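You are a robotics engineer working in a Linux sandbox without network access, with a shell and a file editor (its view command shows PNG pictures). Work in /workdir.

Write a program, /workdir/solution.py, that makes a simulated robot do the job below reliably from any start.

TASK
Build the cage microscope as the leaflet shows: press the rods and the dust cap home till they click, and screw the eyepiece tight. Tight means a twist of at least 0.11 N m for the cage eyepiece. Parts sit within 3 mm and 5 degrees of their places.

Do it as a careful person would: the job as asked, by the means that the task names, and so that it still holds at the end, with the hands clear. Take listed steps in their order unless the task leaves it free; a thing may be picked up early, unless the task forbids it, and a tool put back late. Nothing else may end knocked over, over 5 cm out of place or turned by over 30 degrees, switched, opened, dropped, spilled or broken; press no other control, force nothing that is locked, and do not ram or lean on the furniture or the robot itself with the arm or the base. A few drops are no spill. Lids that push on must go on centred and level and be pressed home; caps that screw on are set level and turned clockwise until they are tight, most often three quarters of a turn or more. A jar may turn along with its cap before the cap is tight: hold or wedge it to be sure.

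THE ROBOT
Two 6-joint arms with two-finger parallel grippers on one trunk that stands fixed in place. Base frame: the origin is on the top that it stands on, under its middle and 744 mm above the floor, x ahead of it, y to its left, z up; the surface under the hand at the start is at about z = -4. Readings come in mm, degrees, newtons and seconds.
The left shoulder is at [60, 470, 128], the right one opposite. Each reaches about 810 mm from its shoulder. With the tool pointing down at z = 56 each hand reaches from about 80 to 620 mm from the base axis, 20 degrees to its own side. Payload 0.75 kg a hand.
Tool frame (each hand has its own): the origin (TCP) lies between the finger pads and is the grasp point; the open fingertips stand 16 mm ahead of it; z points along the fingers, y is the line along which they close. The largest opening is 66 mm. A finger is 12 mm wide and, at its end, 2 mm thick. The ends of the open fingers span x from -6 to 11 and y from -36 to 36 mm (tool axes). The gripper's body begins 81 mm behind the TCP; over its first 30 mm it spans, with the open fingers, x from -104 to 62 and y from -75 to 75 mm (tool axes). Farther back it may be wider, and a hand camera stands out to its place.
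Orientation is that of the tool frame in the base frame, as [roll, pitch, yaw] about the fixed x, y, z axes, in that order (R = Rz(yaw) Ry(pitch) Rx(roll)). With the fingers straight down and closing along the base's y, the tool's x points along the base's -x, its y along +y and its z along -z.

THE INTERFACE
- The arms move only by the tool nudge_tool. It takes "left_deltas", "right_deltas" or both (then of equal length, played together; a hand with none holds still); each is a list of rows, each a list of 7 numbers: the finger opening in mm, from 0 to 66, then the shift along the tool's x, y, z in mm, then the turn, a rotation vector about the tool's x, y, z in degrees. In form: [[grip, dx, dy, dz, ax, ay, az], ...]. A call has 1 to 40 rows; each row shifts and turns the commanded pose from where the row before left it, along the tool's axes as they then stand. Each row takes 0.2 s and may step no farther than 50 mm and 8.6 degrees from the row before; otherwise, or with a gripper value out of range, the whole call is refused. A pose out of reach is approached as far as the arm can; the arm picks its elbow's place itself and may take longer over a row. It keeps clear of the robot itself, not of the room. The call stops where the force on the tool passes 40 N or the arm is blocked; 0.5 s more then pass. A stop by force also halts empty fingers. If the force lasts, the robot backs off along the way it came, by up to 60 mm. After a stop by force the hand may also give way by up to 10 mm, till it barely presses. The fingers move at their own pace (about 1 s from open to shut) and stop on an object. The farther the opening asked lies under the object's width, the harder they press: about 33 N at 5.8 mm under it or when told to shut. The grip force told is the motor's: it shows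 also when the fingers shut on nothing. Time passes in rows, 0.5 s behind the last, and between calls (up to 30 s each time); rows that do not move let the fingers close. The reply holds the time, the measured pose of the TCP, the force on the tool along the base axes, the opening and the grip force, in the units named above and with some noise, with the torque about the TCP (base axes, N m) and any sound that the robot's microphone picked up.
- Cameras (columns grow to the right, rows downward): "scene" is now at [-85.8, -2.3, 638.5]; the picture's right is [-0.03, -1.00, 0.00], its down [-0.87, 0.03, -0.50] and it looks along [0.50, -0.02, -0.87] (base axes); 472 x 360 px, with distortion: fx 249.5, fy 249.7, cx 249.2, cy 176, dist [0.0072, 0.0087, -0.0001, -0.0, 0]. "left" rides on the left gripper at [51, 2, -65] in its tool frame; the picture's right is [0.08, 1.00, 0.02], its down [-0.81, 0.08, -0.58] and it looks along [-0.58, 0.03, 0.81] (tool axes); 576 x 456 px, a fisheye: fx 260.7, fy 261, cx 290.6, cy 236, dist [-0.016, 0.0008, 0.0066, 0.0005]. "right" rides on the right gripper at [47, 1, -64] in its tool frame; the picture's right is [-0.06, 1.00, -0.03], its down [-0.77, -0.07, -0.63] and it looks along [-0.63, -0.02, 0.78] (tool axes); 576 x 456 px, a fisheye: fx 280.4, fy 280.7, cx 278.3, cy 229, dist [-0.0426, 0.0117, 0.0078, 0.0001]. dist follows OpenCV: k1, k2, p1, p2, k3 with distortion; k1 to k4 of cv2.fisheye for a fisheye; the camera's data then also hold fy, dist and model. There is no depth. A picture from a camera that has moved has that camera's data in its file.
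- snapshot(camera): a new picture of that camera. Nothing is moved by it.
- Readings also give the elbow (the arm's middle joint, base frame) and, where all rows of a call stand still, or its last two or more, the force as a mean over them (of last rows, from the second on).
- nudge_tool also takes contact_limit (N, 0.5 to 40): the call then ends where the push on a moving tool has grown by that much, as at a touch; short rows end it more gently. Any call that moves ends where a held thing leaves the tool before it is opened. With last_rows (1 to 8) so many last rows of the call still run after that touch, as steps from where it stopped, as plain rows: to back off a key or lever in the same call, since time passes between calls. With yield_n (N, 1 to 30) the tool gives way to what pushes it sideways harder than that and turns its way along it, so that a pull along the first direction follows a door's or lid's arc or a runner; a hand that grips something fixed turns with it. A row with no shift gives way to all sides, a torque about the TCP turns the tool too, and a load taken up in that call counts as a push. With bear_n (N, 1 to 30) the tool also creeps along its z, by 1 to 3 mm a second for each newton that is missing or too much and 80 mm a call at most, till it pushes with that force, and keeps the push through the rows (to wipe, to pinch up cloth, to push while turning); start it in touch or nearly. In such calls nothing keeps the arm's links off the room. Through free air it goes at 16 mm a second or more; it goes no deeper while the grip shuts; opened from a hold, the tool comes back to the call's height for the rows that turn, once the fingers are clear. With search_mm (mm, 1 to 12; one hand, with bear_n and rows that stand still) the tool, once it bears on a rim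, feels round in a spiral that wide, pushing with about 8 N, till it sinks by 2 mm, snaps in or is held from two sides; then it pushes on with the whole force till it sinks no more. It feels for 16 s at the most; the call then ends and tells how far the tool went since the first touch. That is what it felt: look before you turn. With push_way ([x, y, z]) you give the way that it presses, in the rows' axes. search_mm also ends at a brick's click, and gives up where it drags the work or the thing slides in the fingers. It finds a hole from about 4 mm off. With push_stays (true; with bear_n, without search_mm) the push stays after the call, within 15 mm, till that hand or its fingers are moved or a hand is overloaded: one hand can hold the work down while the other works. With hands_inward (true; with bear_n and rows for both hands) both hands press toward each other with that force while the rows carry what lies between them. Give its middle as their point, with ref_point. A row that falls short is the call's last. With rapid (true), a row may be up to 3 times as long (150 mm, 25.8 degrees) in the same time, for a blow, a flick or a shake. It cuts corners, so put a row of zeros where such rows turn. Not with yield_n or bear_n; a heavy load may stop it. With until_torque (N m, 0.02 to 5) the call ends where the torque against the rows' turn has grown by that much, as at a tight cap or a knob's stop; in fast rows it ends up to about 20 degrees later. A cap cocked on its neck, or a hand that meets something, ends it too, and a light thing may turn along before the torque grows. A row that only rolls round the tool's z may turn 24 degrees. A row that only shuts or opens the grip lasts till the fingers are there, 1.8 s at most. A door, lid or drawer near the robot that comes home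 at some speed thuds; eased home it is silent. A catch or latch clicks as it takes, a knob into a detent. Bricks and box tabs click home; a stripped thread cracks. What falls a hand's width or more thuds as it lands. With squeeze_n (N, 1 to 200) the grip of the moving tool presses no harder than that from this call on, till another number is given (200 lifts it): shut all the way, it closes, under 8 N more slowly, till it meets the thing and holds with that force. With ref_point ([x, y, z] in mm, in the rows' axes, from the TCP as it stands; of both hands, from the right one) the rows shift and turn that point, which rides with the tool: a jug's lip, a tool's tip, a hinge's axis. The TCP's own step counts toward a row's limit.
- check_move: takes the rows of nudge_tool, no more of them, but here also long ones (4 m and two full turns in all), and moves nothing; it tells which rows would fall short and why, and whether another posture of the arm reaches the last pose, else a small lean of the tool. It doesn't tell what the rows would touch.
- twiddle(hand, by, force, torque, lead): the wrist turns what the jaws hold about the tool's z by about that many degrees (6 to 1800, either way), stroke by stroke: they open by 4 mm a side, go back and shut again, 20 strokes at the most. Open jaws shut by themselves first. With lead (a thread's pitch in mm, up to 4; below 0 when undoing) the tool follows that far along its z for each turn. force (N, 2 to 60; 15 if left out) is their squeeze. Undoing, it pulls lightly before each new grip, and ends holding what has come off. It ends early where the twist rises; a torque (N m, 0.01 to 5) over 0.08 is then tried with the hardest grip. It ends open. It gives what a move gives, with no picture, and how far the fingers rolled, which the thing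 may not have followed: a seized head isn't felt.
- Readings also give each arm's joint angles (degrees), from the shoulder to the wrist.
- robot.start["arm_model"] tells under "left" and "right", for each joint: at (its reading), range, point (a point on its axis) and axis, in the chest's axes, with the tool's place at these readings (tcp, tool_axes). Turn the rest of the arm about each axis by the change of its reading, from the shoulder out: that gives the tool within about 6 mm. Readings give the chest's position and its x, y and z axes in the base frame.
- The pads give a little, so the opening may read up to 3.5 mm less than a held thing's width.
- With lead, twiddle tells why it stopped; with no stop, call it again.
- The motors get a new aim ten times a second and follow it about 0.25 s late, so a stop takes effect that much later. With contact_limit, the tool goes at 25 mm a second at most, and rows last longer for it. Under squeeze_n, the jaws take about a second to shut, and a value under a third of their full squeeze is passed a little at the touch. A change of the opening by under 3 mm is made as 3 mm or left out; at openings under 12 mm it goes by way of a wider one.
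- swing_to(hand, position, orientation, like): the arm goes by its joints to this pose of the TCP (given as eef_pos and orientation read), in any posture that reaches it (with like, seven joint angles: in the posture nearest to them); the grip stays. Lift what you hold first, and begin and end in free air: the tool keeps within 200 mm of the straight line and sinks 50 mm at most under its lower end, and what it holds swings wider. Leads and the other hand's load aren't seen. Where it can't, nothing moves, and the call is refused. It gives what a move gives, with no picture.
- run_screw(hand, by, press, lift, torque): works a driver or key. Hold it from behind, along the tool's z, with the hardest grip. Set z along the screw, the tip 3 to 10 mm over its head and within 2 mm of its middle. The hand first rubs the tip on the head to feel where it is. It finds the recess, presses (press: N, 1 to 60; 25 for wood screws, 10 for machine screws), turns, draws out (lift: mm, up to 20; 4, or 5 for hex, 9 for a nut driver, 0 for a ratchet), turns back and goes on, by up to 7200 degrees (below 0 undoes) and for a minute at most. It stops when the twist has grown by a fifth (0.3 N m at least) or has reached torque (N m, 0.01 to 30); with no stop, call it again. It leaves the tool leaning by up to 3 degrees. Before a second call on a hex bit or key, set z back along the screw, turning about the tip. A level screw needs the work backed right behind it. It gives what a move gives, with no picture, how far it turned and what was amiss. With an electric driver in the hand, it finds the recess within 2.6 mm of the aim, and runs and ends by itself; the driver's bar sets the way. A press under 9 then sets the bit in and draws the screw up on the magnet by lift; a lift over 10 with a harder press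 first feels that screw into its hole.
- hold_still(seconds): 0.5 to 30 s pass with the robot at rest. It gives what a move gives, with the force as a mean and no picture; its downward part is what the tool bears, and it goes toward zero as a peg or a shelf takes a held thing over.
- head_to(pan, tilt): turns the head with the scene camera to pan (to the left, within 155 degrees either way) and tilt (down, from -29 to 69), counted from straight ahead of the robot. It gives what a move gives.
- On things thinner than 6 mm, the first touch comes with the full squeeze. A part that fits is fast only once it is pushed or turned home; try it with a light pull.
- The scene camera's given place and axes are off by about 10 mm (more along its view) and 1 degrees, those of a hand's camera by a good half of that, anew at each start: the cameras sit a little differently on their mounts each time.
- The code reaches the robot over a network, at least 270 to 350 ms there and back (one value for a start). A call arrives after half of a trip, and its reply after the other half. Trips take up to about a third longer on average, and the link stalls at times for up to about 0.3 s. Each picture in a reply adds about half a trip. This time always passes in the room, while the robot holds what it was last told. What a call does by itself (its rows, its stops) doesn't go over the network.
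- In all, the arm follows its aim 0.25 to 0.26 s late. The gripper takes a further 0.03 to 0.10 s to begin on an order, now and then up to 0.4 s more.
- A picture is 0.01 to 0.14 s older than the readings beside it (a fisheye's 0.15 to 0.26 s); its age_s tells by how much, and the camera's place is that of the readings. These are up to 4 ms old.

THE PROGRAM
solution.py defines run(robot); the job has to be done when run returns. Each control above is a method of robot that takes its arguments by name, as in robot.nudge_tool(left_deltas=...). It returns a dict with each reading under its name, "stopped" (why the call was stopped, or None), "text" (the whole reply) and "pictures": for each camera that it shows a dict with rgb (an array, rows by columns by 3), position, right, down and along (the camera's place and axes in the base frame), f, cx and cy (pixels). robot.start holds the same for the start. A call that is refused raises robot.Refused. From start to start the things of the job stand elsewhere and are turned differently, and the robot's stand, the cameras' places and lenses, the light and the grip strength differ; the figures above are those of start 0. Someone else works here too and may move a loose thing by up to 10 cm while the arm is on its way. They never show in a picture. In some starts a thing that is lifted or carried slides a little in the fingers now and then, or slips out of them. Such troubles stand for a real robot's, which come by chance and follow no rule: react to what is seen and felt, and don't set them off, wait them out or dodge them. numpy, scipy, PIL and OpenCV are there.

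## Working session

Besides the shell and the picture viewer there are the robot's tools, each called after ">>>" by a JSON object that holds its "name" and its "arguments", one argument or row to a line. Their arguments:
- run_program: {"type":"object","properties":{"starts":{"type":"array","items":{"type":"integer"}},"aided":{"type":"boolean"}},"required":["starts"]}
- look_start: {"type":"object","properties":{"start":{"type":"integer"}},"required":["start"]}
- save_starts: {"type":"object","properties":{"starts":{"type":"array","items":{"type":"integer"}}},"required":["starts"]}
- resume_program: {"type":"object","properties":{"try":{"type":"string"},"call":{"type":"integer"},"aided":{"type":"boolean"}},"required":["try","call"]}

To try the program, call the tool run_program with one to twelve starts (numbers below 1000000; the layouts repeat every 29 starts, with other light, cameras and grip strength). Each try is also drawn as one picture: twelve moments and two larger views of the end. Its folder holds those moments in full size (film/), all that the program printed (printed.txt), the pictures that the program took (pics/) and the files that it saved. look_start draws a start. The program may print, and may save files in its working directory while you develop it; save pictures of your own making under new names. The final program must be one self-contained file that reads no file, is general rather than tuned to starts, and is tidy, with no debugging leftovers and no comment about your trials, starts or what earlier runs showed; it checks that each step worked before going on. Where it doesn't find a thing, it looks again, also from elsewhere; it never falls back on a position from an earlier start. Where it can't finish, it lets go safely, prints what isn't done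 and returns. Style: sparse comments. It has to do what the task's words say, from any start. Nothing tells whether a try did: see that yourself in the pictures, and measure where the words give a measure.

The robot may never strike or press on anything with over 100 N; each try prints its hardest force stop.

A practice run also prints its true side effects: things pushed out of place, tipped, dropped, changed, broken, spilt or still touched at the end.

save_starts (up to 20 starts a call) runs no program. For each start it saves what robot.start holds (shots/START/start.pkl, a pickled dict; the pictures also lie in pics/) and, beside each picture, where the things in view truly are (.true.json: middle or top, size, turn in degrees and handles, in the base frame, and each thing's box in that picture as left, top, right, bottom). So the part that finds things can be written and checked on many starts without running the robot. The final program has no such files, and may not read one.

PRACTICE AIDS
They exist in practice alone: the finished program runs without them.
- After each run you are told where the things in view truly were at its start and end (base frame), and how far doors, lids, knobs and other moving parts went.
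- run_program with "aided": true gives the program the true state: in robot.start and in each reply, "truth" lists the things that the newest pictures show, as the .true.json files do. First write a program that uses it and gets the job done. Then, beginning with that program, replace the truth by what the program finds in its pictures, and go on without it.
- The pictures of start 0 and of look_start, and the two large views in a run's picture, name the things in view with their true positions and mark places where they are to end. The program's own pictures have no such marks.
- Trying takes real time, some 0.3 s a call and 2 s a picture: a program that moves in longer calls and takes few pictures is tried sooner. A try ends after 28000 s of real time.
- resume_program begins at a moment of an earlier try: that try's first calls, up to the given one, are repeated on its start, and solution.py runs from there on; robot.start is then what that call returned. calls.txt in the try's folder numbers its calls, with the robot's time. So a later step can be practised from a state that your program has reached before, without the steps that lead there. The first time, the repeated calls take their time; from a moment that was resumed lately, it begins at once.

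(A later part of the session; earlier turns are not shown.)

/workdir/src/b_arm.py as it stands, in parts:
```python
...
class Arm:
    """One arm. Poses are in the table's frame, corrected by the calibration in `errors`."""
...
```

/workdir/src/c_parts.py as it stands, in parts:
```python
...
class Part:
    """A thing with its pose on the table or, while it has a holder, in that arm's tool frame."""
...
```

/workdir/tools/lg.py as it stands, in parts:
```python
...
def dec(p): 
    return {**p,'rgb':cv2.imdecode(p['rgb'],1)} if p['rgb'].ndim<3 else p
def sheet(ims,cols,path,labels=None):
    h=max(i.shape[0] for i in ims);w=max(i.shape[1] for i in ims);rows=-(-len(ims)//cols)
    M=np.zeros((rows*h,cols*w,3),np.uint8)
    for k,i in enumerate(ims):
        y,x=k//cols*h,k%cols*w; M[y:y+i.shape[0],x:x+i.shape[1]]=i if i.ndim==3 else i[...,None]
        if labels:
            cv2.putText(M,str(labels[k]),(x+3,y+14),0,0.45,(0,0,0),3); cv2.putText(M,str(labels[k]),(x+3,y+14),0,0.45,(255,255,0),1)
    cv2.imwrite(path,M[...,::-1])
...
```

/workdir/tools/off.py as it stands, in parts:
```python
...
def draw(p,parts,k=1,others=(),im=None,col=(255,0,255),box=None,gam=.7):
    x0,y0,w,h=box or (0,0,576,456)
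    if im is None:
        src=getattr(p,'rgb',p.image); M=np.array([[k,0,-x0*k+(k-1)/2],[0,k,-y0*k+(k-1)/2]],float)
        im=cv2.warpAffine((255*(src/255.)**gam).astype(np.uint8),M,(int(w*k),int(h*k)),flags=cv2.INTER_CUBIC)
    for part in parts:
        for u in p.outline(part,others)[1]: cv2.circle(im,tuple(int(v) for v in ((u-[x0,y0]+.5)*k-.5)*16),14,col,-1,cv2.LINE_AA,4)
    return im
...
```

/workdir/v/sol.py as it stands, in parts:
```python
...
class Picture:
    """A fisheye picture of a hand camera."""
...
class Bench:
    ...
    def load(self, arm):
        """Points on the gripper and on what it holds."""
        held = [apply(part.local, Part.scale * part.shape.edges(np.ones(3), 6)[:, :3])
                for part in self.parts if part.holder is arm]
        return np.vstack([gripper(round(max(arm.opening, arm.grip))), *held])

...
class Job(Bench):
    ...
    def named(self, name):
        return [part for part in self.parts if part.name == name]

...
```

```bash
cd /workdir && cat src/g_job.py exp/dev.py exp/e8.py tools/build.py
```

```text
# ---------------------------------------------------------------- the job

# Where the right hand surveys the table from: pads' x, y, z, turn and lean. The left one mirrors it.
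VIEWS = [(330, -470, 260, 0, 0), (430, -300, 250, 20, 10), (420, -100, 240, 60, 25), (290, -130, 260, 0, 0),
         (330, -150, 230, -80, 22), (170, -210, 250, 160, 0), (200, -200, 230, -10, 35), (250, -380, 230, 90, 35),
         (420, -330, 240, 140, 35)]

# The leaflet's order: each part, its seat over the base's bottom, and the height at which it begins to engage.
Step = namedtuple('Step', 'name seat entry')
STEPS = [Step('lamp', (0, 0, 14), 24), *[Step('rod', (x, y, 9), 24) for x, y in 20 * CORNERS],
         Step('plate', (0, 0, 44), 137), Step('target cell', (0, 0, 50), 56), Step('short tube', (0, 0, 56), 68),
         Step('plate', (0, 0, 76), 137), Step('objective', (0, 0, 82), 88), Step('long tube', (0, 0, 88), 100),
         Step('head plate', (0, 0, 120), 137), Step('eyepiece', (0, 0, 131), 137), Step('dust cap', (0, 0, 160), 170)]


class Job(Bench):
    def survey(self):
        pictures = []
        for arm in self.arms:
            self.park(arm.other)
            arm.grip = OPEN
            for x, y, z, turn, lean in VIEWS:
                self.travel(arm, tool_at([x, -y * arm.sign, z], -turn * arm.sign, lean))
                pictures.append(arm.snapshot())
        return pictures

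    def begin(self):
        for arm in self.arms:
            arm.swing(arm.solve(tool_at([330, 470 * arm.sign, 260], 0, 0)))
        pictures = self.survey()
        self.parts = calibrate(self.arms, pictures, ['base', 'rod stand'] + [s.name for s in STEPS if s.name != 'rod'])
        self.room = free_room(pictures, self.parts)
        self.base, stand = self.named('base')[0], self.named('rod stand')[0]
        for y in (-67.5, -22.5, 22.5, 67.5):
            rod = Part('rod', shift(0, y * Part.scale, 5 * Part.scale), stand)
            fit_rod(best_views(pictures, rod.middle(), 8), rod, self.parts)
            self.parts.append(rod)

    def named(self, name):
        return [part for part in self.parts if part.name == name]

    def seat(self, step):
        return self.base.pose() @ shift(*Part.scale * np.array(step.seat))

    def rise(self, step):
        top = max(part.at(part.shape.height)[2] for part in self.parts if self.base in (part, part.holder))
        return (step.entry * Part.scale + 25 if step.name == 'rod' else top + 15) - self.seat(step)[2, 3]

    def take(self, part, plan):
        arm = plan.arm
        self.park(arm.other)
        part.place(plan.start)
        arm.grip = OPEN
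        self.travel(arm, part.pose() @ plan.grasp @ shift(z=-60))
        picture = arm.snapshot()
        if part.name == 'rod':
            score = fit([picture], part, [.5, .5, .5, .7, .7, 0], self.parts, pivot=part.at(11))
        else:
            score = fit([picture], part, [1.5, 1.5, .4, 0, 0, 2], self.parts)
        T = part.pose() @ plan.grasp
        arm.grip = jaws(part, 16)
        arm.move(shift(z=3) @ T @ shift(z=-12))
        arm.move(shift(z=1) @ T, 3)
        arm.settle(T, PAD, .8)
        part.holder, part.local = arm, inv(arm.pose()) @ part.pose()
        arm.set_grip(0)
        part.local[1, 3] -= apply(part.local @ plan.grasp, PAD)[1]
        arm.move(shift(z=35) @ T, 6)

    def let_go(self, arm, part, holder=None, rise=40):
        T = part.pose()
        arm.set_grip(jaws(part, 5))
        part.holder = holder
        part.place(T)
        arm.move(shift(z=rise) @ arm.pose(), 8)

    def in_hand(self, arm, part, picture):
        return fit([picture], part, [1, 1, 1, 1.5, 1.5, 1.5], self.parts, (8, 5, 3, 1.5), apply(arm.pose(), PAD))

    def set_down(self, part, plan):
        arm = plan.arm
        self.travel(arm, shift(z=20) @ plan.goal @ inv(part.local))
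        self.in_hand(arm, part, arm.snapshot())
        arm.move(shift(z=-1.5) @ plan.goal @ inv(part.local), 3)
        self.let_go(arm, part)

    def fetch(self, step):
        while True:
            loose = [part for part in self.named(step.name) if part.holder is not self.base]
            onward = self.seat(step), GRIPS[step.name][1], self.rise(step)
            part, plan = min(((p, self.plan(p, p.pose(), *onward)) for p in loose), key=lambda o: o[1].cost)
            if plan.cost < np.inf:
                self.take(part, plan)
                return part, plan
            options = []
            for place in self.open_places(part):
                first = self.plan(part, part.pose(), place, (-40, -48, 45) if part.tilt() > 45 else (0, 15, 30, 45))
                if first.cost < np.inf and (cost := self.plan(part, place, *onward).cost) < np.inf:
                    options.append((first.cost + cost, first))
                    if len(options) == 4:
                        break
            plan = min(options, key=lambda option: option[0])[1]
            self.take(part, plan)
            self.set_down(part, plan)
import pickle, time, traceback, os, sys, base64, zlib
np.set_printoptions(suppress=True,precision=2,linewidth=200)
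LONG={'base':'cage base','lamp':'lamp puck','plate':'cage plate','target cell':'target cell','short tube':'short spacer tube','objective':'objective cell','long tube':'long spacer tube','head plate':'head plate','eyepiece':'cage eyepiece','dust cap':'dust cap','rod stand':'rod stand','rod':'cage rod'}
class Log:
    def __init__(s, robot):
        global LOG; LOG=s
        s.r=robot; s.start=robot.start; s.Refused=robot.Refused; s.n=0; s.last=robot.start; s.t0=time.time()
        s.f=open('log.pkl','wb'); s.txt=open('dev.txt','w'); s.dump('start',{},robot.start)
    def dump(s,name,kw,rep):
        rep=dict(rep)
        rep['pictures']={c:{**p,'rgb':cv2.imencode('.png',p['rgb'])[1]} for c,p in rep.get('pictures',{}).items()}
        pickle.dump((s.n,name,kw,rep),s.f); s.f.flush()
    def note(s,tag,**kw): pickle.dump((s.n,'note:'+tag,kw,{}),s.f); s.f.flush()
    def __getattr__(s,name):
        def call(**kw):
            rep=getattr(s.r,name)(**kw); s.n+=1; s.last=rep; s.dump(name,kw,rep)
            odd={k:v for k,v in rep.items() if v and not k.startswith(('left','right','chest','head','time','text','pictures','truth','stops so'))} if 0 else {k:v for k,v in rep.items() if not k.startswith(('left','right','chest','head','time','text','pictures','truth','stops so')) and v is not None}
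            if odd: say('   !',name,odd)
            return rep
        return call
def say(*a): print(f'[{LOG.n}]',*[round(float(v),2) if isinstance(v,(float,np.floating)) else v for v in a],file=LOG.txt,flush=True)
def state(job):
    idx=lambda h: None if h is None else h.side if h in job.arms else job.parts.index(h)
    return dict(scale=Part.scale,parts=[(p.name,p.local.copy(),idx(p.holder)) for p in job.parts],arms=[{k:copy.deepcopy(v) for k,v in vars(a).items() if k not in('robot','other','reply')} for a in job.arms])
def restore(job,st,robot):
    Part.scale=st['scale']; job.robot=robot; job.arms=[Arm.__new__(Arm),Arm.__new__(Arm)]
    for a,o,d in zip(job.arms,job.arms[::-1],st['arms']): vars(a).update(copy.deepcopy(d),robot=robot,other=o)
    job.parts=[Part(n,T.copy()) for n,T,_ in st['parts']]
    for p,(_,_,h) in zip(job.parts,st['parts']): p.holder=None if h is None else job.arms[h=='right'] if isinstance(h,str) else job.parts[h]
    if job.named('base'): job.base=job.named('base')[0]
    if 'room' in st: job.room=st['room'].astype(np.float32)
def mark(job,tag):
    LOG.note('mark',what=tag,state={**state(job),'room':np.clip(job.room,-4,120).astype(np.int8)}); say('==== mark',tag,'real',round(time.time()-LOG.t0))
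def true_of(part):
    c=[t for t in LOG.last.get('truth',[]) if t['name']==LONG[part.name]]
    if not c: return None
    t=min(c,key=lambda t:norm(t['centre']-part.middle())); return t['centre'],t['yaw'],t['tilt']
def wrapm(cls,name):
    def deco(f):
        old=getattr(cls,name) if isinstance(cls,type) else globals()[name]
        new=lambda *a,**k: f(old,*a,**k)
        setattr(cls,name,new) if isinstance(cls,type) else globals().__setitem__(name,new)
    return deco
JOB=None
@wrapm(Arm,'snapshot')
def _(old,arm):
    LOG.note('snap',what=sys._getframe(2).f_code.co_name,state=state(JOB)); p=old(arm); p.n=LOG.n; return p
@wrapm(None,'fit')
def _(old,pictures,part,*a,**k):
    T=part.pose(); r=old(pictures,part,*a,**k)
    if len(pictures)==1 and part in JOB.parts:
        LOG.note('fit',pic=pictures[0].n,part=JOB.parts.index(part),state=state(JOB))
        say('fit',part.name,'held' if part.holder in JOB.arms else '',r,(part.pose()-T)[:3,3],turn_of(part.pose()@inv(T)))
    return r
@wrapm(Arm,'settle')
def _(old,arm,*a,**k):
    n=LOG.n; r=old(arm,*a,**k); say('settle',r,LOG.n-n); return r
@wrapm(Job,'take')
def _(old,job,part,plan):
    say('take',part.name,plan.arm.side,'cost',plan.cost,'lean',round(np.degrees(np.arctan2(plan.grasp[0,2],-plan.grasp[2,2]))),plan.arm.solve(plan.start@plan.grasp).round(),plan.arm.solve(plan.goal@plan.grasp).round(),'to',plan.goal[:3,3].round())
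    r=old(job,part,plan); say('opening',plan.arm.opening,'width',part.shape.width*Part.scale); return r
def dev_job(robot):
    global JOB
    robot=Log(robot)
    if 'RESUME' in globals():
        n,st=pickle.loads(zlib.decompress(base64.b64decode(RESUME))); JOB=Job.__new__(Job); restore(JOB,st,robot); robot.n=n
    else: JOB=Job(robot)
    return JOB
def insert(job,step,part,plan):
    arm=plan.arm; s=Part.scale; rel=inv(job.base.pose())@plan.goal
    goal=lambda dz: shift(z=dz)@job.base.pose()@rel@inv(part.local)
    off=lambda: (part.pose()-job.base.pose()@rel)[:3,3]
    entry=(step.entry-step.seat[2])*s
    job.travel(arm,goal(job.rise(step)))
    for dz in (entry+5,entry+3):
        p=arm.snapshot(); fit([p],job.base,[1.5,1.5,.5,0,0,1],job.parts); job.in_hand(arm,part,p); arm.move(goal(dz),4)
    arm.settle(goal(entry+1.5),part.local[:3,3],.5); say('hover',off(),turn_of(arm.pose()@inv(goal(0))),true_of(part))
    arm.move(goal(entry-4),.8); say('down',off(),arm.force,true_of(part))
    if off()[2]>entry-2:
        way=arm.pose()[:3,:3].T@[0,0,-1]
        r=job.robot.nudge_tool(**{arm.side+'_deltas':[[0,0,0,0,0,0,0]]*3},bear_n=8,search_mm=3,push_way=way.tolist()); arm.read(r); arm.aim=arm.q+sag_and_friction(arm.q)[0]; arm.aim_known=False
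        say('search',off(),arm.force,true_of(part),r['text'][:300])
    arm.move(goal(-1.5),2); say('seat',off(),arm.force,true_of(part))
    if step.name in('rod','dust cap'):
        aim=arm.aim.copy(); J=arm.jacobian(arm.q,PAD)
        for F in (5,10,15,20,25,30):
            arm.send(np.linspace(arm.aim,aim+J.T@[0,0,-F]*.0573/STIFFNESS,4)[1:]); say('press',F,off(),arm.force,true_of(part))
            if 'click' in arm.reply['text']: break
        arm.send([arm.q+sag_and_friction(arm.q)[0]])
    job.let_go(arm,part,job.base,max(40,job.rise(step)-10)); say('done',true_of(part),true_of(job.base))
    p=arm.snapshot(); fit([p],part,[1,1,2,1,1,1],job.parts); say('rel',part.local[:3,3]/s,part.tilt())
def run(robot):
    job=dev_job(robot)
    if 'FROM' not in globals(): job.begin()
    try:
        for i,step in list(enumerate(STEPS))[int(globals().get('FROM',0)):5]:
            mark(job,i); insert(job,step,*job.fetch(step))
        mark(job,i+1)
    except Exception: say(traceback.format_exc())
import sys,glob,pickle,zlib,base64
def text(extra=()):
    return ''.join(open(f).read().rstrip('\n')+'\n\n\n' for f in sorted(glob.glob('/workdir/src/*.py'))+['/workdir/exp/%s.py'%e for e in extra]).rstrip('\n')+'\n'
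if __name__=='__main__':
    t=text([a for a in sys.argv[1:] if '@' not in a])
    for a in sys.argv[1:]:
        if '@' in a:
            from lg import load
            run,tag=a.split('@'); n,st=[(n,kw['state']) for n,name,kw,r in load(run) if name=='note:mark' and str(kw['what'])==tag][0]
            t+='RESUME=%r\nFROM=%r\n'%(base64.b64encode(zlib.compress(pickle.dumps((n,st)))),tag); print('resume at call',n)
    open('/workdir/solution.py','w').write(t)
```

>>> {"name": "run_program", "arguments": {
  "starts": [0],
  "aided": true
}}

```text
start 0: the program ran to its end; ended at 506 s after 231 calls; force stops 0; side effects: none; picture: runs/013_start0/film.png
truly, at the start (base frame, mm): cage base middle [292.0, -13.0, 9.0], turned 78.0 degrees; lamp puck middle [513.0, -328.0, 12.0], turned 165.0 degrees; cage plate middle [130.0, -213.0, 3.0], turned 85.0 degrees; target cell middle [173.0, -55.0, 6.0], turned 25.0 degrees; short spacer tube middle [480.0, 37.0, 7.0], turned -81.0 degrees; cage plate middle [209.0, -318.0, 3.0], turned 131.0 degrees; objective cell middle [404.0, 14.0, 6.0], turned -140.0 degrees; long spacer tube middle [324.0, -186.0, 13.0], turned -116.0 degrees; head plate middle [206.0, -151.0, 5.0], turned 122.0 degrees; cage rod middle [205.0, 215.0, 67.0], turned -163.0 degrees; cage rod middle [239.0, 184.0, 67.0], turned 69.0 degrees; cage rod middle [274.0, 153.0, 67.0], turned 59.0 degrees; cage rod middle [309.0, 122.0, 67.0], turned 88.0 degrees; cage eyepiece middle [534.0, 163.0, 12.0], turned -51.0 degrees; dust cap middle [428.0, -236.0, 4.0], turned 103.0 degrees; rod stand middle [257.0, 168.0, 11.0], turned -132.0 degrees
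truly, at the end (base frame, mm): cage base middle [292.0, -13.0, 9.0], turned 78.0 degrees; lamp puck middle [293.0, -13.0, 22.0], turned -180.0 degrees; cage plate middle [130.0, -213.0, 3.0], turned 85.0 degrees; target cell middle [173.0, -55.0, 6.0], turned 25.0 degrees; short spacer tube middle [480.0, 37.0, 7.0], turned -81.0 degrees; cage plate middle [209.0, -318.0, 3.0], turned 131.0 degrees; objective cell middle [404.0, 14.0, 6.0], turned -140.0 degrees; long spacer tube middle [324.0, -186.0, 13.0], turned -116.0 degrees; head plate middle [206.0, -151.0, 5.0], turned 122.0 degrees; cage rod middle [334.0, 56.0, 20.0], turned -12.0 degrees; cage rod middle [308.0, -37.0, 73.0], turned 158.0 degrees; cage rod middle [268.0, -29.0, 73.0], turned 166.0 degrees; cage rod middle [273.0, -56.0, 24.0], turned 175.0 degrees; cage eyepiece middle [534.0, 163.0, 12.0], turned -51.0 degrees; dust cap middle [428.0, -236.0, 4.0], turned 103.0 degrees; rod stand middle [257.0, 168.0, 11.0], turned -132.0 degrees
```

```bash
cd /workdir && cat runs/013_start0/dev.txt | cut -c1-420
```

```text
[4]    ! snapshot {'taken': ''}
[6]    ! snapshot {'taken': ''}
[9]    ! snapshot {'taken': ''}
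[11]    ! snapshot {'taken': ''}
[13]    ! snapshot {'taken': ''}
[16]    ! snapshot {'taken': ''}
[19]    ! snapshot {'taken': ''}
[21]    ! snapshot {'taken': ''}
[24]    ! snapshot {'taken': ''}
[28]    ! snapshot {'taken': ''}
[31]    ! snapshot {'taken': ''}
[33]    ! snapshot {'taken': ''}
[35]    ! snapshot {'taken': ''}
[38]    ! snapshot {'taken': ''}
[41]    ! snapshot {'taken': ''}
[43]    ! snapshot {'taken': ''}
[45]    ! snapshot {'taken': ''}
[47]    ! snapshot {'taken': ''}
[47] ==== mark 0 real 120
[47] take lamp right cost 3.55 lean 30 [ 26.  24. 102. -34.  46.  83.] [ 72.  34.  79. -29.  70.  99.] to [296. -14.  14.]
[50]    ! snapshot {'taken': ''}
[50] fit lamp  0.91 [0.07 0.66 0.73] [ 0.  0. -0.]
[56] settle 0.25 4
[58] opening 24.2 width 25.81
[62]    ! snapshot {'taken': ''}
[62] fit base  0.86 [-0.79  0.72  0.09] [ 0.    0.   -0.05]
[62] fit lamp held 0.87 [ 0.07 -0.2  -0.85] [-0.24 -0.    0.  ]
[64]    ! snapshot {'taken': ''}
[64] fit base  0.86 [ 0.04 -0.26  0.01] [ 0.    0.   -0.03]
[64] fit lamp held 0.89 [-0.05  0.08  0.04] [ 0.2  -0.06 -0.  ]
[71] settle 0.38 6
[71] hover [-0.22  0.31 12.52] [ 0.14  0.15 -0.01] ([292.0, -13.0, 38.0], -180.0, 0)
[72] down [-0.85 -0.56  6.33] [0.  0.2 1.9] ([291.0, -13.0, 32.0], -180.0, 0)
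[73] seat [-0.84  0.28  0.25] [0.4 1.3 2.3] ([292.0, -13.0, 26.0], -180.0, 0)
[75] done ([292.0, -13.0, 22.0], 180.0, 0) ([292.0, -13.0, 9.0], 78.0, 0)
[76]    ! snapshot {'taken': ''}
[76] fit lamp  0.56 [-0.18  0.01 -0.31] [-0.26  0.58  0.  ]
[76] rel [ 0.09  1.03 13.94] 0.72
[76] ==== mark 1 real 163
[76] take rod left cost 0.18 lean 0 [-56.  16.  87.   4.  77. -13.] [ -66.   31.   62.    3.   87. -127.] to [280.  10.   9.]
[81]    ! snapshot {'taken': ''}
[81] fit rod  0.41 [0.14 0.28 0.05] [ 0.03 -0.02 -0.  ]
[84] settle 0.53 1
[86] opening 4.7 width 6.2
[90]    ! snapshot {'taken': ''}
[90] fit base  0.92 [ 0.38 -0.03 -0.35] [ 0.    0.   -0.07]
[90] fit rod held 0.8 [-0.42 -0.88 -1.47] [-0.36  0.   -0.01]
[92]    ! snapshot {'taken': ''}
[92] fit base  0.92 [ 0.13 -0.26  0.21] [0.   0.   0.05]
[92] fit rod held 0.76 [-0.73 -1.19 -0.56] [-0.68  0.47  0.  ]
[105] settle 1.35 12
[105] hover [ 0.02  1.35 16.18] [ 0.44 -0.01  0.12] ([276.0, 13.0, 90.0], -171.0, 2)
[106] down [ 0.63  0.43 14.08] [ 3.1 -9.6  2.8] ([277.0, 12.0, 88.0], -171.0, 1)
[107]    ! nudge_tool {'the left tool went since the first touch': [0.0, 2.5, -1.9]}
[107] search [ 1.14 -1.19 11.82] [-0.45 -1.82  9.31] ([277.0, 13.0, 88.0], -172.0, 1) time_s: 276.7
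left_eef_pos: [280.3, 14.6, 150.6]
left_orientation: [-176.8, 2.4, -119.5]
left_contact_force: [-3.6, 4.7, 3.7]
left_mean force: [-0.45, -1.82, 9.31]
left_wrist_torque: [-0.14, 0.09, 0.06]
left_opening: 4.9
left_gripper_force: 32.7
left_joint angles: [65.7, 30.0, 0.0, 61.5, -3.7, 87.3,
[108] seat [ 4.12 -6.3  11.7 ] [-3.7  4.9 16.5] ([278.0, 10.0, 87.0], -168.0, 3)
[109] press 5 [ 3.04 -7.7  10.22] [-3.7  4.1 18.8] ([278.0, 9.0, 87.0], -168.0, 3)
[110] press 10 [ 2.74 -7.87  7.01] [-1.1 -3.4 20.7] ([278.0, 9.0, 87.0], -168.0, 3)
[111] press 15 [ 1.7  -6.56  4.  ] [-1.7 -1.8 20.6] ([277.0, 9.0, 87.0], -169.0, 3)
[112] press 20 [ 0.24 -4.1  -2.04] [-2.2  1.1 19.2] ([277.0, 9.0, 87.0], -169.0, 3)
[113] press 25 [ 0.12 -3.16 -5.57] [-0.3 -2.5 20.9] ([277.0, 9.0, 87.0], -170.0, 3)
[114] press 30 [  0.14   1.27 -12.76] [-1.2  1.4 19.5] ([277.0, 10.0, 88.0], -171.0, 2)
[117] done ([269.0, -55.0, 24.0], 173.0, 90) ([292.0, -13.0, 9.0], 78.0, 0)
[118]    ! snapshot {'taken': ''}
[118] fit rod  0.14 [-1.66  0.61 -0.23] [0.48 1.04 0.01]
[118] rel [21.07 20.61 -3.77] 1.86
[118] ==== mark 2 real 235
[118] take rod left cost 0.4 lean 0 [-57.   8.  98.   4.  73. -14.] [ -68.   41.   45.    3.   94. -130.] to [272. -30.   9.]
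[123]    ! snapshot {'taken': ''}
[123] fit rod  0.78 [-0.13  0.26  0.04] [ 0.26  0.23 -0.  ]
[125] settle 0.65 0
[127] opening 4.9 width 6.2
[131]    ! snapshot {'taken': ''}
[131] fit base  0.84 [-0.21  0.36 -0.38] [0.   0.   0.03]
[131] fit rod held 0.63 [-0.17  0.04 -1.02] [-0.33  0.08 -0.01]
[133]    ! snapshot {'taken': ''}
[133] fit base  0.84 [ 0.25 -0.19 -0.06] [ 0.    0.   -0.03]
[133] fit rod held 0.69 [-1.99 -1.45 -1.48] [-0.81  0.93 -0.01]
[146] settle 1.81 12
[146] hover [-0.63 -1.7  20.54] [-0.46 -0.17  0.05] ([268.0, -29.0, 88.0], 166.0, 2)
[147] down [-1.46  0.07  8.23] [ 1.4 -5.8  1.5] ([267.0, -30.0, 75.0], 166.0, 1)
[148] seat [-0.23 -1.62  7.33] [ 2.  -8.5  8.1] ([268.0, -30.0, 74.0], 166.0, 1)
[149] press 5 [ 0.07 -2.13  7.33] [ 0.6 -4.4  6.6] ([268.0, -30.0, 74.0], 166.0, 1)
[150] press 10 [ 0.26 -1.31  7.2 ] [0.4 0.2 7. ] ([268.0, -29.0, 74.0], 166.0, 0)
[151] press 15 [-0.38  0.1   7.19] [-2.4  5.5  7.6] ([267.0, -29.0, 74.0], 166.0, 1)
[152]    ! nudge_tool {'heard': 'snap'}
[152] press 20 [ 1.14 -0.5   6.19] [ 1.  -1.9 12.1] ([268.0, -29.0, 73.0], 166.0, 0)
[153] press 25 [ 1.14 -0.5   6.19] [-1.   2.5 13.1] ([268.0, -29.0, 73.0], 166.0, 0)
[154] press 30 [ 0.96 -0.08  6.17] [-1.3  3.3 16.7] ([268.0, -29.0, 73.0], 166.0, 0)
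[157] done ([268.0, -29.0, 73.0], 166.0, 0) ([292.0, -13.0, 9.0], 78.0, 0)
[158]    ! snapshot {'taken': ''}
[158] fit rod  0.58 [-1.53  0.48  0.76] [ 0.03  1.14 -0.02]
[158] rel [-20.35  20.12  15.65] 1.17
[158] ==== mark 3 real 293
[158] take rod left cost 0.66 lean 12 [-55.   5. 103.  -5.  81. 140.] [-63.  39.  49.  -4.  83.  41.] to [312. -38.   9.]
[160]    ! snapshot {'taken': ''}
[160] fit rod  0.76 [-0.07  0.15 -0.22] [ 0.23  0.06 -0.  ]
[162] settle 0.3 0
[164] opening 4.9 width 6.2
[168]    ! snapshot {'taken': ''}
[168] fit base  0.82 [-0.   -0.6   0.02] [0.   0.   0.01]
[168] fit rod held 0.76 [-0.28  0.08  0.3 ] [-0.02  0.25 -0.  ]
[170]    ! snapshot {'taken': ''}
[170] fit base  0.83 [-0.07 -0.03  0.2 ] [ 0.    0.   -0.08]
[170] fit rod held 0.73 [0.19 0.84 0.12] [ 0.32 -0.1   0.  ]
[183] settle 3.15 12
[183] hover [-1.14  2.94 14.92] [ 0.29  0.04 -0.16] ([307.0, -36.0, 87.0], 158.0, 0)
[184] down [ 0.31  1.05 11.5 ] [-2.5  6.  -1. ] ([308.0, -37.0, 83.0], 158.0, 0)
[185] seat [ 0.79 -0.59  2.2 ] [ 4.7 -8.3  4.6] ([308.0, -38.0, 74.0], 158.0, 0)
[186] press 5 [-0.27 -0.16  2.11] [-1.3  1.7  2. ] ([308.0, -37.0, 74.0], 158.0, 1)
[187]    ! nudge_tool {'heard': 'snap'}
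[187] press 10 [ 1.12 -0.42  1.31] [-1.1  1.9  1.6] ([308.0, -37.0, 73.0], 158.0, 0)
[188] press 15 [ 1.11 -0.32  1.31] [ 3.5 -4.5  7.2] ([308.0, -37.0, 73.0], 158.0, 0)
[189] press 20 [ 0.72 -0.12  1.34] [-1.8  3.8  6.1] ([308.0, -37.0, 73.0], 158.0, 0)
[190] press 25 [ 1.19 -0.58  1.21] [ 2.8 -5.2 15.1] ([308.0, -37.0, 73.0], 158.0, 0)
[191] press 30 [ 0.97 -0.55  1.23] [ 3.3 -5.4 17. ] ([308.0, -37.0, 73.0], 158.0, 0)
[194] done ([308.0, -37.0, 73.0], 158.0, 0) ([292.0, -13.0, 9.0], 78.0, 0)
[195]    ! snapshot {'taken': ''}
[195] fit rod  0.71 [-1.35  1.13 -0.36] [ 0.64  0.51 -0.  ]
[195] rel [-19.49 -19.83   9.82] 0.16
[195] ==== mark 4 real 344
[195] take rod left cost 0.52 lean 0 [-62.  -8. 118.   3.  70.  -4.] [ -62.   38.   50.    4.   92. -139.] to [321.   1.   9.]
[199]    ! snapshot {'taken': ''}
[199] fit rod  0.82 [ 0.35  0.11 -0.16] [ 0.08 -0.07 -0.  ]
[201] settle 0.72 0
[203] opening 4.9 width 6.2
[207]    ! snapshot {'taken': ''}
[207] fit base  0.82 [-0.23  0.48  0.13] [0.   0.   0.02]
[207] fit rod held 0.74 [-0.11  1.08  0.13] [ 0.53 -0.07 -0.01]
[209]    ! snapshot {'taken': ''}
[209] fit base  0.82 [-0.01 -0.45 -0.2 ] [0.   0.   0.05]
[209] fit rod held 0.65 [0.92 3.   0.05] [ 1.26 -0.46 -0.  ]
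[218] settle 0.4 8
[218] hover [ 0.35  0.2  17.1 ] [-0.31  0.02 -0.06] ([317.0, 1.0, 89.0], -28.0, 2)
[219] down [ 1.07 -2.43 15.32] [ 2.  -3.7 10.1] ([316.0, 0.0, 88.0], -27.0, 1)
[220]    ! nudge_tool {'the left tool went since the first touch': [-0.5, -2.0, -2.3]}
[220] search [ 1.11 -6.   12.81] [-0.72  0.39 10.01] ([316.0, -1.0, 88.0], -18.0, 0) time_s: 487.4
left_eef_pos: [318.6, 1.3, 148.3]
left_orientation: [-176.6, -0.8, -102.7]
left_contact_force: [2.2, -5.0, 13.7]
left_mean force: [-0.72, 0.39, 10.01]
left_wrist_torque: [-0.08, 0.19, -0.06]
left_opening: 4.9
left_gripper_force: 33.1
left_joint angles: [61.9, 36.4, 0.0, 51.0, -2.0, 89.
[221] seat [1.05 1.21 2.6 ] [-3.6  5.3 17.5] ([317.0, 2.0, 88.0], -20.0, 2)
[222] press 5 [1.44 0.35 0.3 ] [-0.5 -0.3 21.2] ([317.0, 2.0, 88.0], -21.0, 2)
[223] press 10 [ 2.01  3.58 -5.15] [ 0.5 -0.6 21.6] ([318.0, 3.0, 88.0], -22.0, 4)
[224] press 15 [  1.95   8.25 -10.49] [ 0.5  0.4 20.5] ([318.0, 5.0, 87.0], -22.0, 5)
[225] press 20 [  2.23  10.52 -15.57] [ 1.7  0.7 20.9] ([319.0, 6.0, 87.0], -22.0, 7)
[226] press 25 [  2.52  14.53 -20.15] [ 0.2  2.8 20. ] ([320.0, 8.0, 87.0], -22.0, 9)
[227] press 30 [  2.77  18.54 -26.58] [ 0.3  3.9 18.8] ([321.0, 11.0, 86.0], -22.0, 12)
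[230] done ([334.0, 56.0, 20.0], -12.0, 108) ([292.0, -13.0, 9.0], 78.0, 0)
[231]    ! snapshot {'taken': ''}
[231] fit rod  0.58 [-1.44  0.5   0.27] [0.24 0.52 0.03]
[231] rel [ 41.35 -16.91 -17.14] 4.54
[231] ==== mark 5 real 412
```

View /workdir/runs/013_start0/film.png

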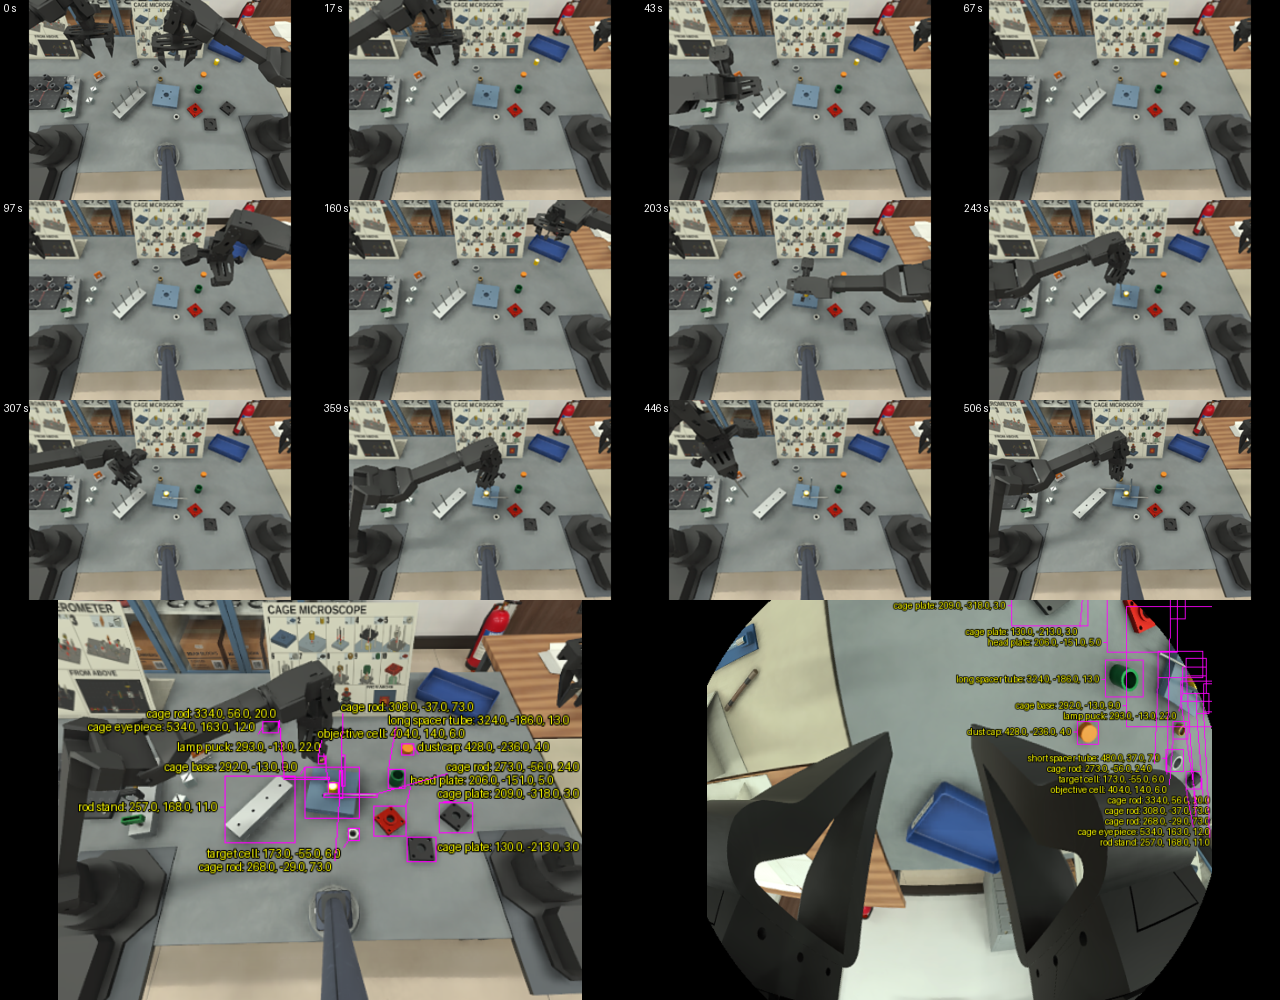

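```bash
cd /workdir && cat tools/off.py tools/lg.py
```

```text
import sys,time; sys.path[:0]=['/workdir/tools','/workdir/v']
import build; open('/workdir/v/sol.py','w').write(build.text())
import sol; from sol import *
from lg import *
np.set_printoptions(suppress=True,precision=2,linewidth=220)
NAMES={'cage base':'base','lamp puck':'lamp','cage plate':'plate','target cell':'target cell','short spacer tube':'short tube','objective cell':'objective','long spacer tube':'long tube','head plate':'head plate','cage eyepiece':'eyepiece','dust cap':'dust cap','rod stand':'rod stand','cage rod':'rod'}
class Fake:
    def __init__(s,st): s.start={**st,'pictures':{c:dec(p) for c,p in st['pictures'].items()}}
def arms_of(run):
    f=Fake(load(run)[0][3]); return {h:Arm(f,h) for h in ('left','right')}
def pic_of(arms,s):
    a=arms[s['h']]; a.read(s['r']); p=Picture(a,s['pic']); p.tag=s['tag']; p.rgb=s['pic']['rgb']; p.truth=s['truth']; return p
def all_truth(run):
    th={}
    for n,name,kw,r in load(run):
        for t in r.get('truth',[]):
            if t['name'] in NAMES and not any(u['name']==t['name'] and norm(np.subtract(u['centre'],t['centre']))<(20 if t['name'] in('cage rod','cage plate') else 1e4) for u in th.values()): th[len(th)]=t
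    return list(th.values())
def draw(p,parts,k=1,others=(),im=None,col=(255,0,255),box=None,gam=.7):
    x0,y0,w,h=box or (0,0,576,456)
    if im is None:
        src=getattr(p,'rgb',p.image); M=np.array([[k,0,-x0*k+(k-1)/2],[0,k,-y0*k+(k-1)/2]],float)
        im=cv2.warpAffine((255*(src/255.)**gam).astype(np.uint8),M,(int(w*k),int(h*k)),flags=cv2.INTER_CUBIC)
    for part in parts:
        for u in p.outline(part,others)[1]: cv2.circle(im,tuple(int(v) for v in ((u-[x0,y0]+.5)*k-.5)*16),14,col,-1,cv2.LINE_AA,4)
    return im
def around(p,part,size=420,others=(),pad=1.25,gam=.7):
    u=p.outline(part)[1]
    if not len(u): return np.zeros((size,size,3),np.uint8)
    c=(u.min(0)+u.max(0))/2; w=np.ptp(u,axis=0).max()*pad+10
    return draw(p,[part],size/w,others,box=(c[0]-w/2,c[1]-w/2,w,w),gam=gam)
def calibrated(st,run=None):
    run=run or f'/workdir/runs/011_start{st}'; arms=arms_of(run)
    E,Part.scale,pp,F=pickle.load(open(f'/workdir/v/cal{st}.pkl','rb'))
    for a,e in zip(arms.values(),E): a.errors=e
    return list(arms.values()),[pic_of(arms,s) for s in snaps(run) if s['h']!='scene'],[Part(n,T) for n,T in pp]
import pickle,cv2,numpy as np,glob,os
def find(run):
    if os.path.isdir(str(run)): return run
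    return sorted(glob.glob(f'/workdir/runs/{int(run):03d}_*'))[0]
def load(run):
    p=glob.glob(find(run)+'/**/log.pkl',recursive=True)[0]; out=[]
    with open(p,'rb') as f:
        while True:
            try: out.append(pickle.load(f))
            except Exception: break
    return out
def dec(p): 
    return {**p,'rgb':cv2.imdecode(p['rgb'],1)} if p['rgb'].ndim<3 else p
def sheet(ims,cols,path,labels=None):
    h=max(i.shape[0] for i in ims);w=max(i.shape[1] for i in ims);rows=-(-len(ims)//cols)
    M=np.zeros((rows*h,cols*w,3),np.uint8)
    for k,i in enumerate(ims):
        y,x=k//cols*h,k%cols*w; M[y:y+i.shape[0],x:x+i.shape[1]]=i if i.ndim==3 else i[...,None]
        if labels:
            cv2.putText(M,str(labels[k]),(x+3,y+14),0,0.45,(0,0,0),3); cv2.putText(M,str(labels[k]),(x+3,y+14),0,0.45,(255,255,0),1)
    cv2.imwrite(path,M[...,::-1])
def snaps(run):
    out=[];tag='';last=None
    for n,name,kw,r in load(run):
        if name=='note:snap': tag=kw['what']
        elif name=='snapshot': out.append(dict(n=n,tag=tag,h=kw['camera'],pic=dec(list(r['pictures'].values())[0]),r=last,truth=r.get('truth')))
        elif 'left_eef_pos' in r: last=r
    return out
```

```bash
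cd /workdir && cat >> tools/off.py <<'EOF'
class J0: pass
def job_of(st):
    job=Job.__new__(Job); Part.scale=st['scale']; job.arms=[Arm.__new__(Arm),Arm.__new__(Arm)]
    for a,o,d in zip(job.arms,job.arms[::-1],st['arms']): vars(a).update(copy.deepcopy(d),other=o)
    job.parts=[Part(n,T.copy()) for n,T,_ in st['parts']]
    for p,(_,_,h) in zip(job.parts,st['parts']): p.holder=None if h is None else job.arms[h=='right'] if isinstance(h,str) else job.parts[h]
    if job.named('base'): job.base=job.named('base')[0]
    if 'room' in st: job.room=st['room'].astype(np.float32)
    return job
_L={}
def moment(run,n,after=True):
    """job state and picture of snapshot call n (after the fits on it)"""
    L=_L.setdefault(run,None) or load(run); _L[run]=L
    st=[kw['state'] for m,name,kw,r in L if name=='note:snap' and m==n-1][0]
    kw,r=[(kw,r) for m,name,kw,r in L if name=='snapshot' and m==n][0]
    job=job_of(st); arm=job.arms[kw['camera']=='right']; d=dec(r['pictures'][kw['camera']]); p=Picture(arm,d); p.rgb=d['rgb']; p.truth=r.get('truth'); p.n=n
    f=[kw['state'] for m,name,kw,r in L if name=='note:fit' and kw['pic']==n]
    if after and f:
        job=job_of(f[-1]); p.arm=job.arms[kw['camera']=='right']
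    return job,p
EOF
cat > tools/m.py <<'EOF'
# m.py RUN n1,n2,.. [scale] [cols] [box x,y,w,h] : overlays
from off import *
run=sys.argv[1]; ns=[int(v) for v in sys.argv[2].split(',')]; k=float(sys.argv[3]) if len(sys.argv)>3 else 1; cols=int(sys.argv[4]) if len(sys.argv)>4 else 2
box=tuple(int(v) for v in sys.argv[5].split(',')) if len(sys.argv)>5 else None
ims=[]
for n in ns:
    job,p=moment(run,abs(n)); ims.append(draw(p,job.parts if n>0 else [],k,job.parts,box=box))
sheet(ims,cols,'/workdir/v/a.png',ns)
EOF
python3 tools/m.py 13 -92,92,-209,209 3 2 170,170,240,200
```

```text
(no output)
```

View /workdir/v/a.png

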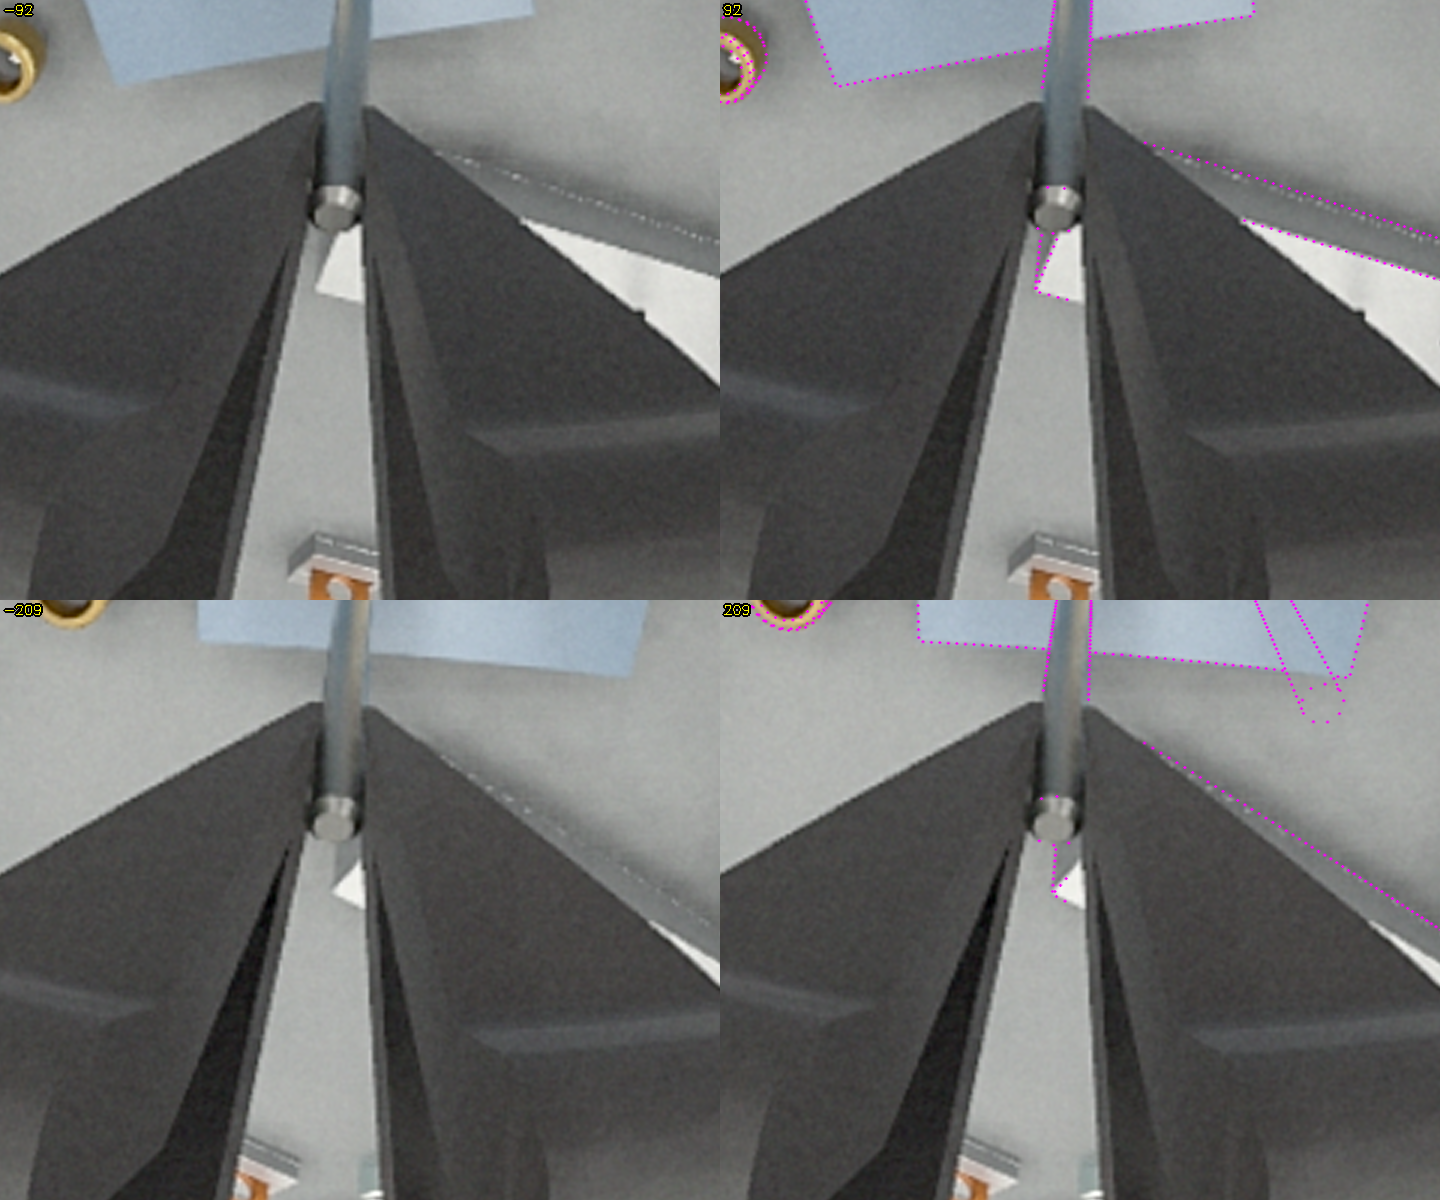

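```bash
cd /workdir && python3 tools/m.py 13 -90,-92,-133,-209,90,92,133,209 4 4 250,90,90,130
```

```text
(no output)
```

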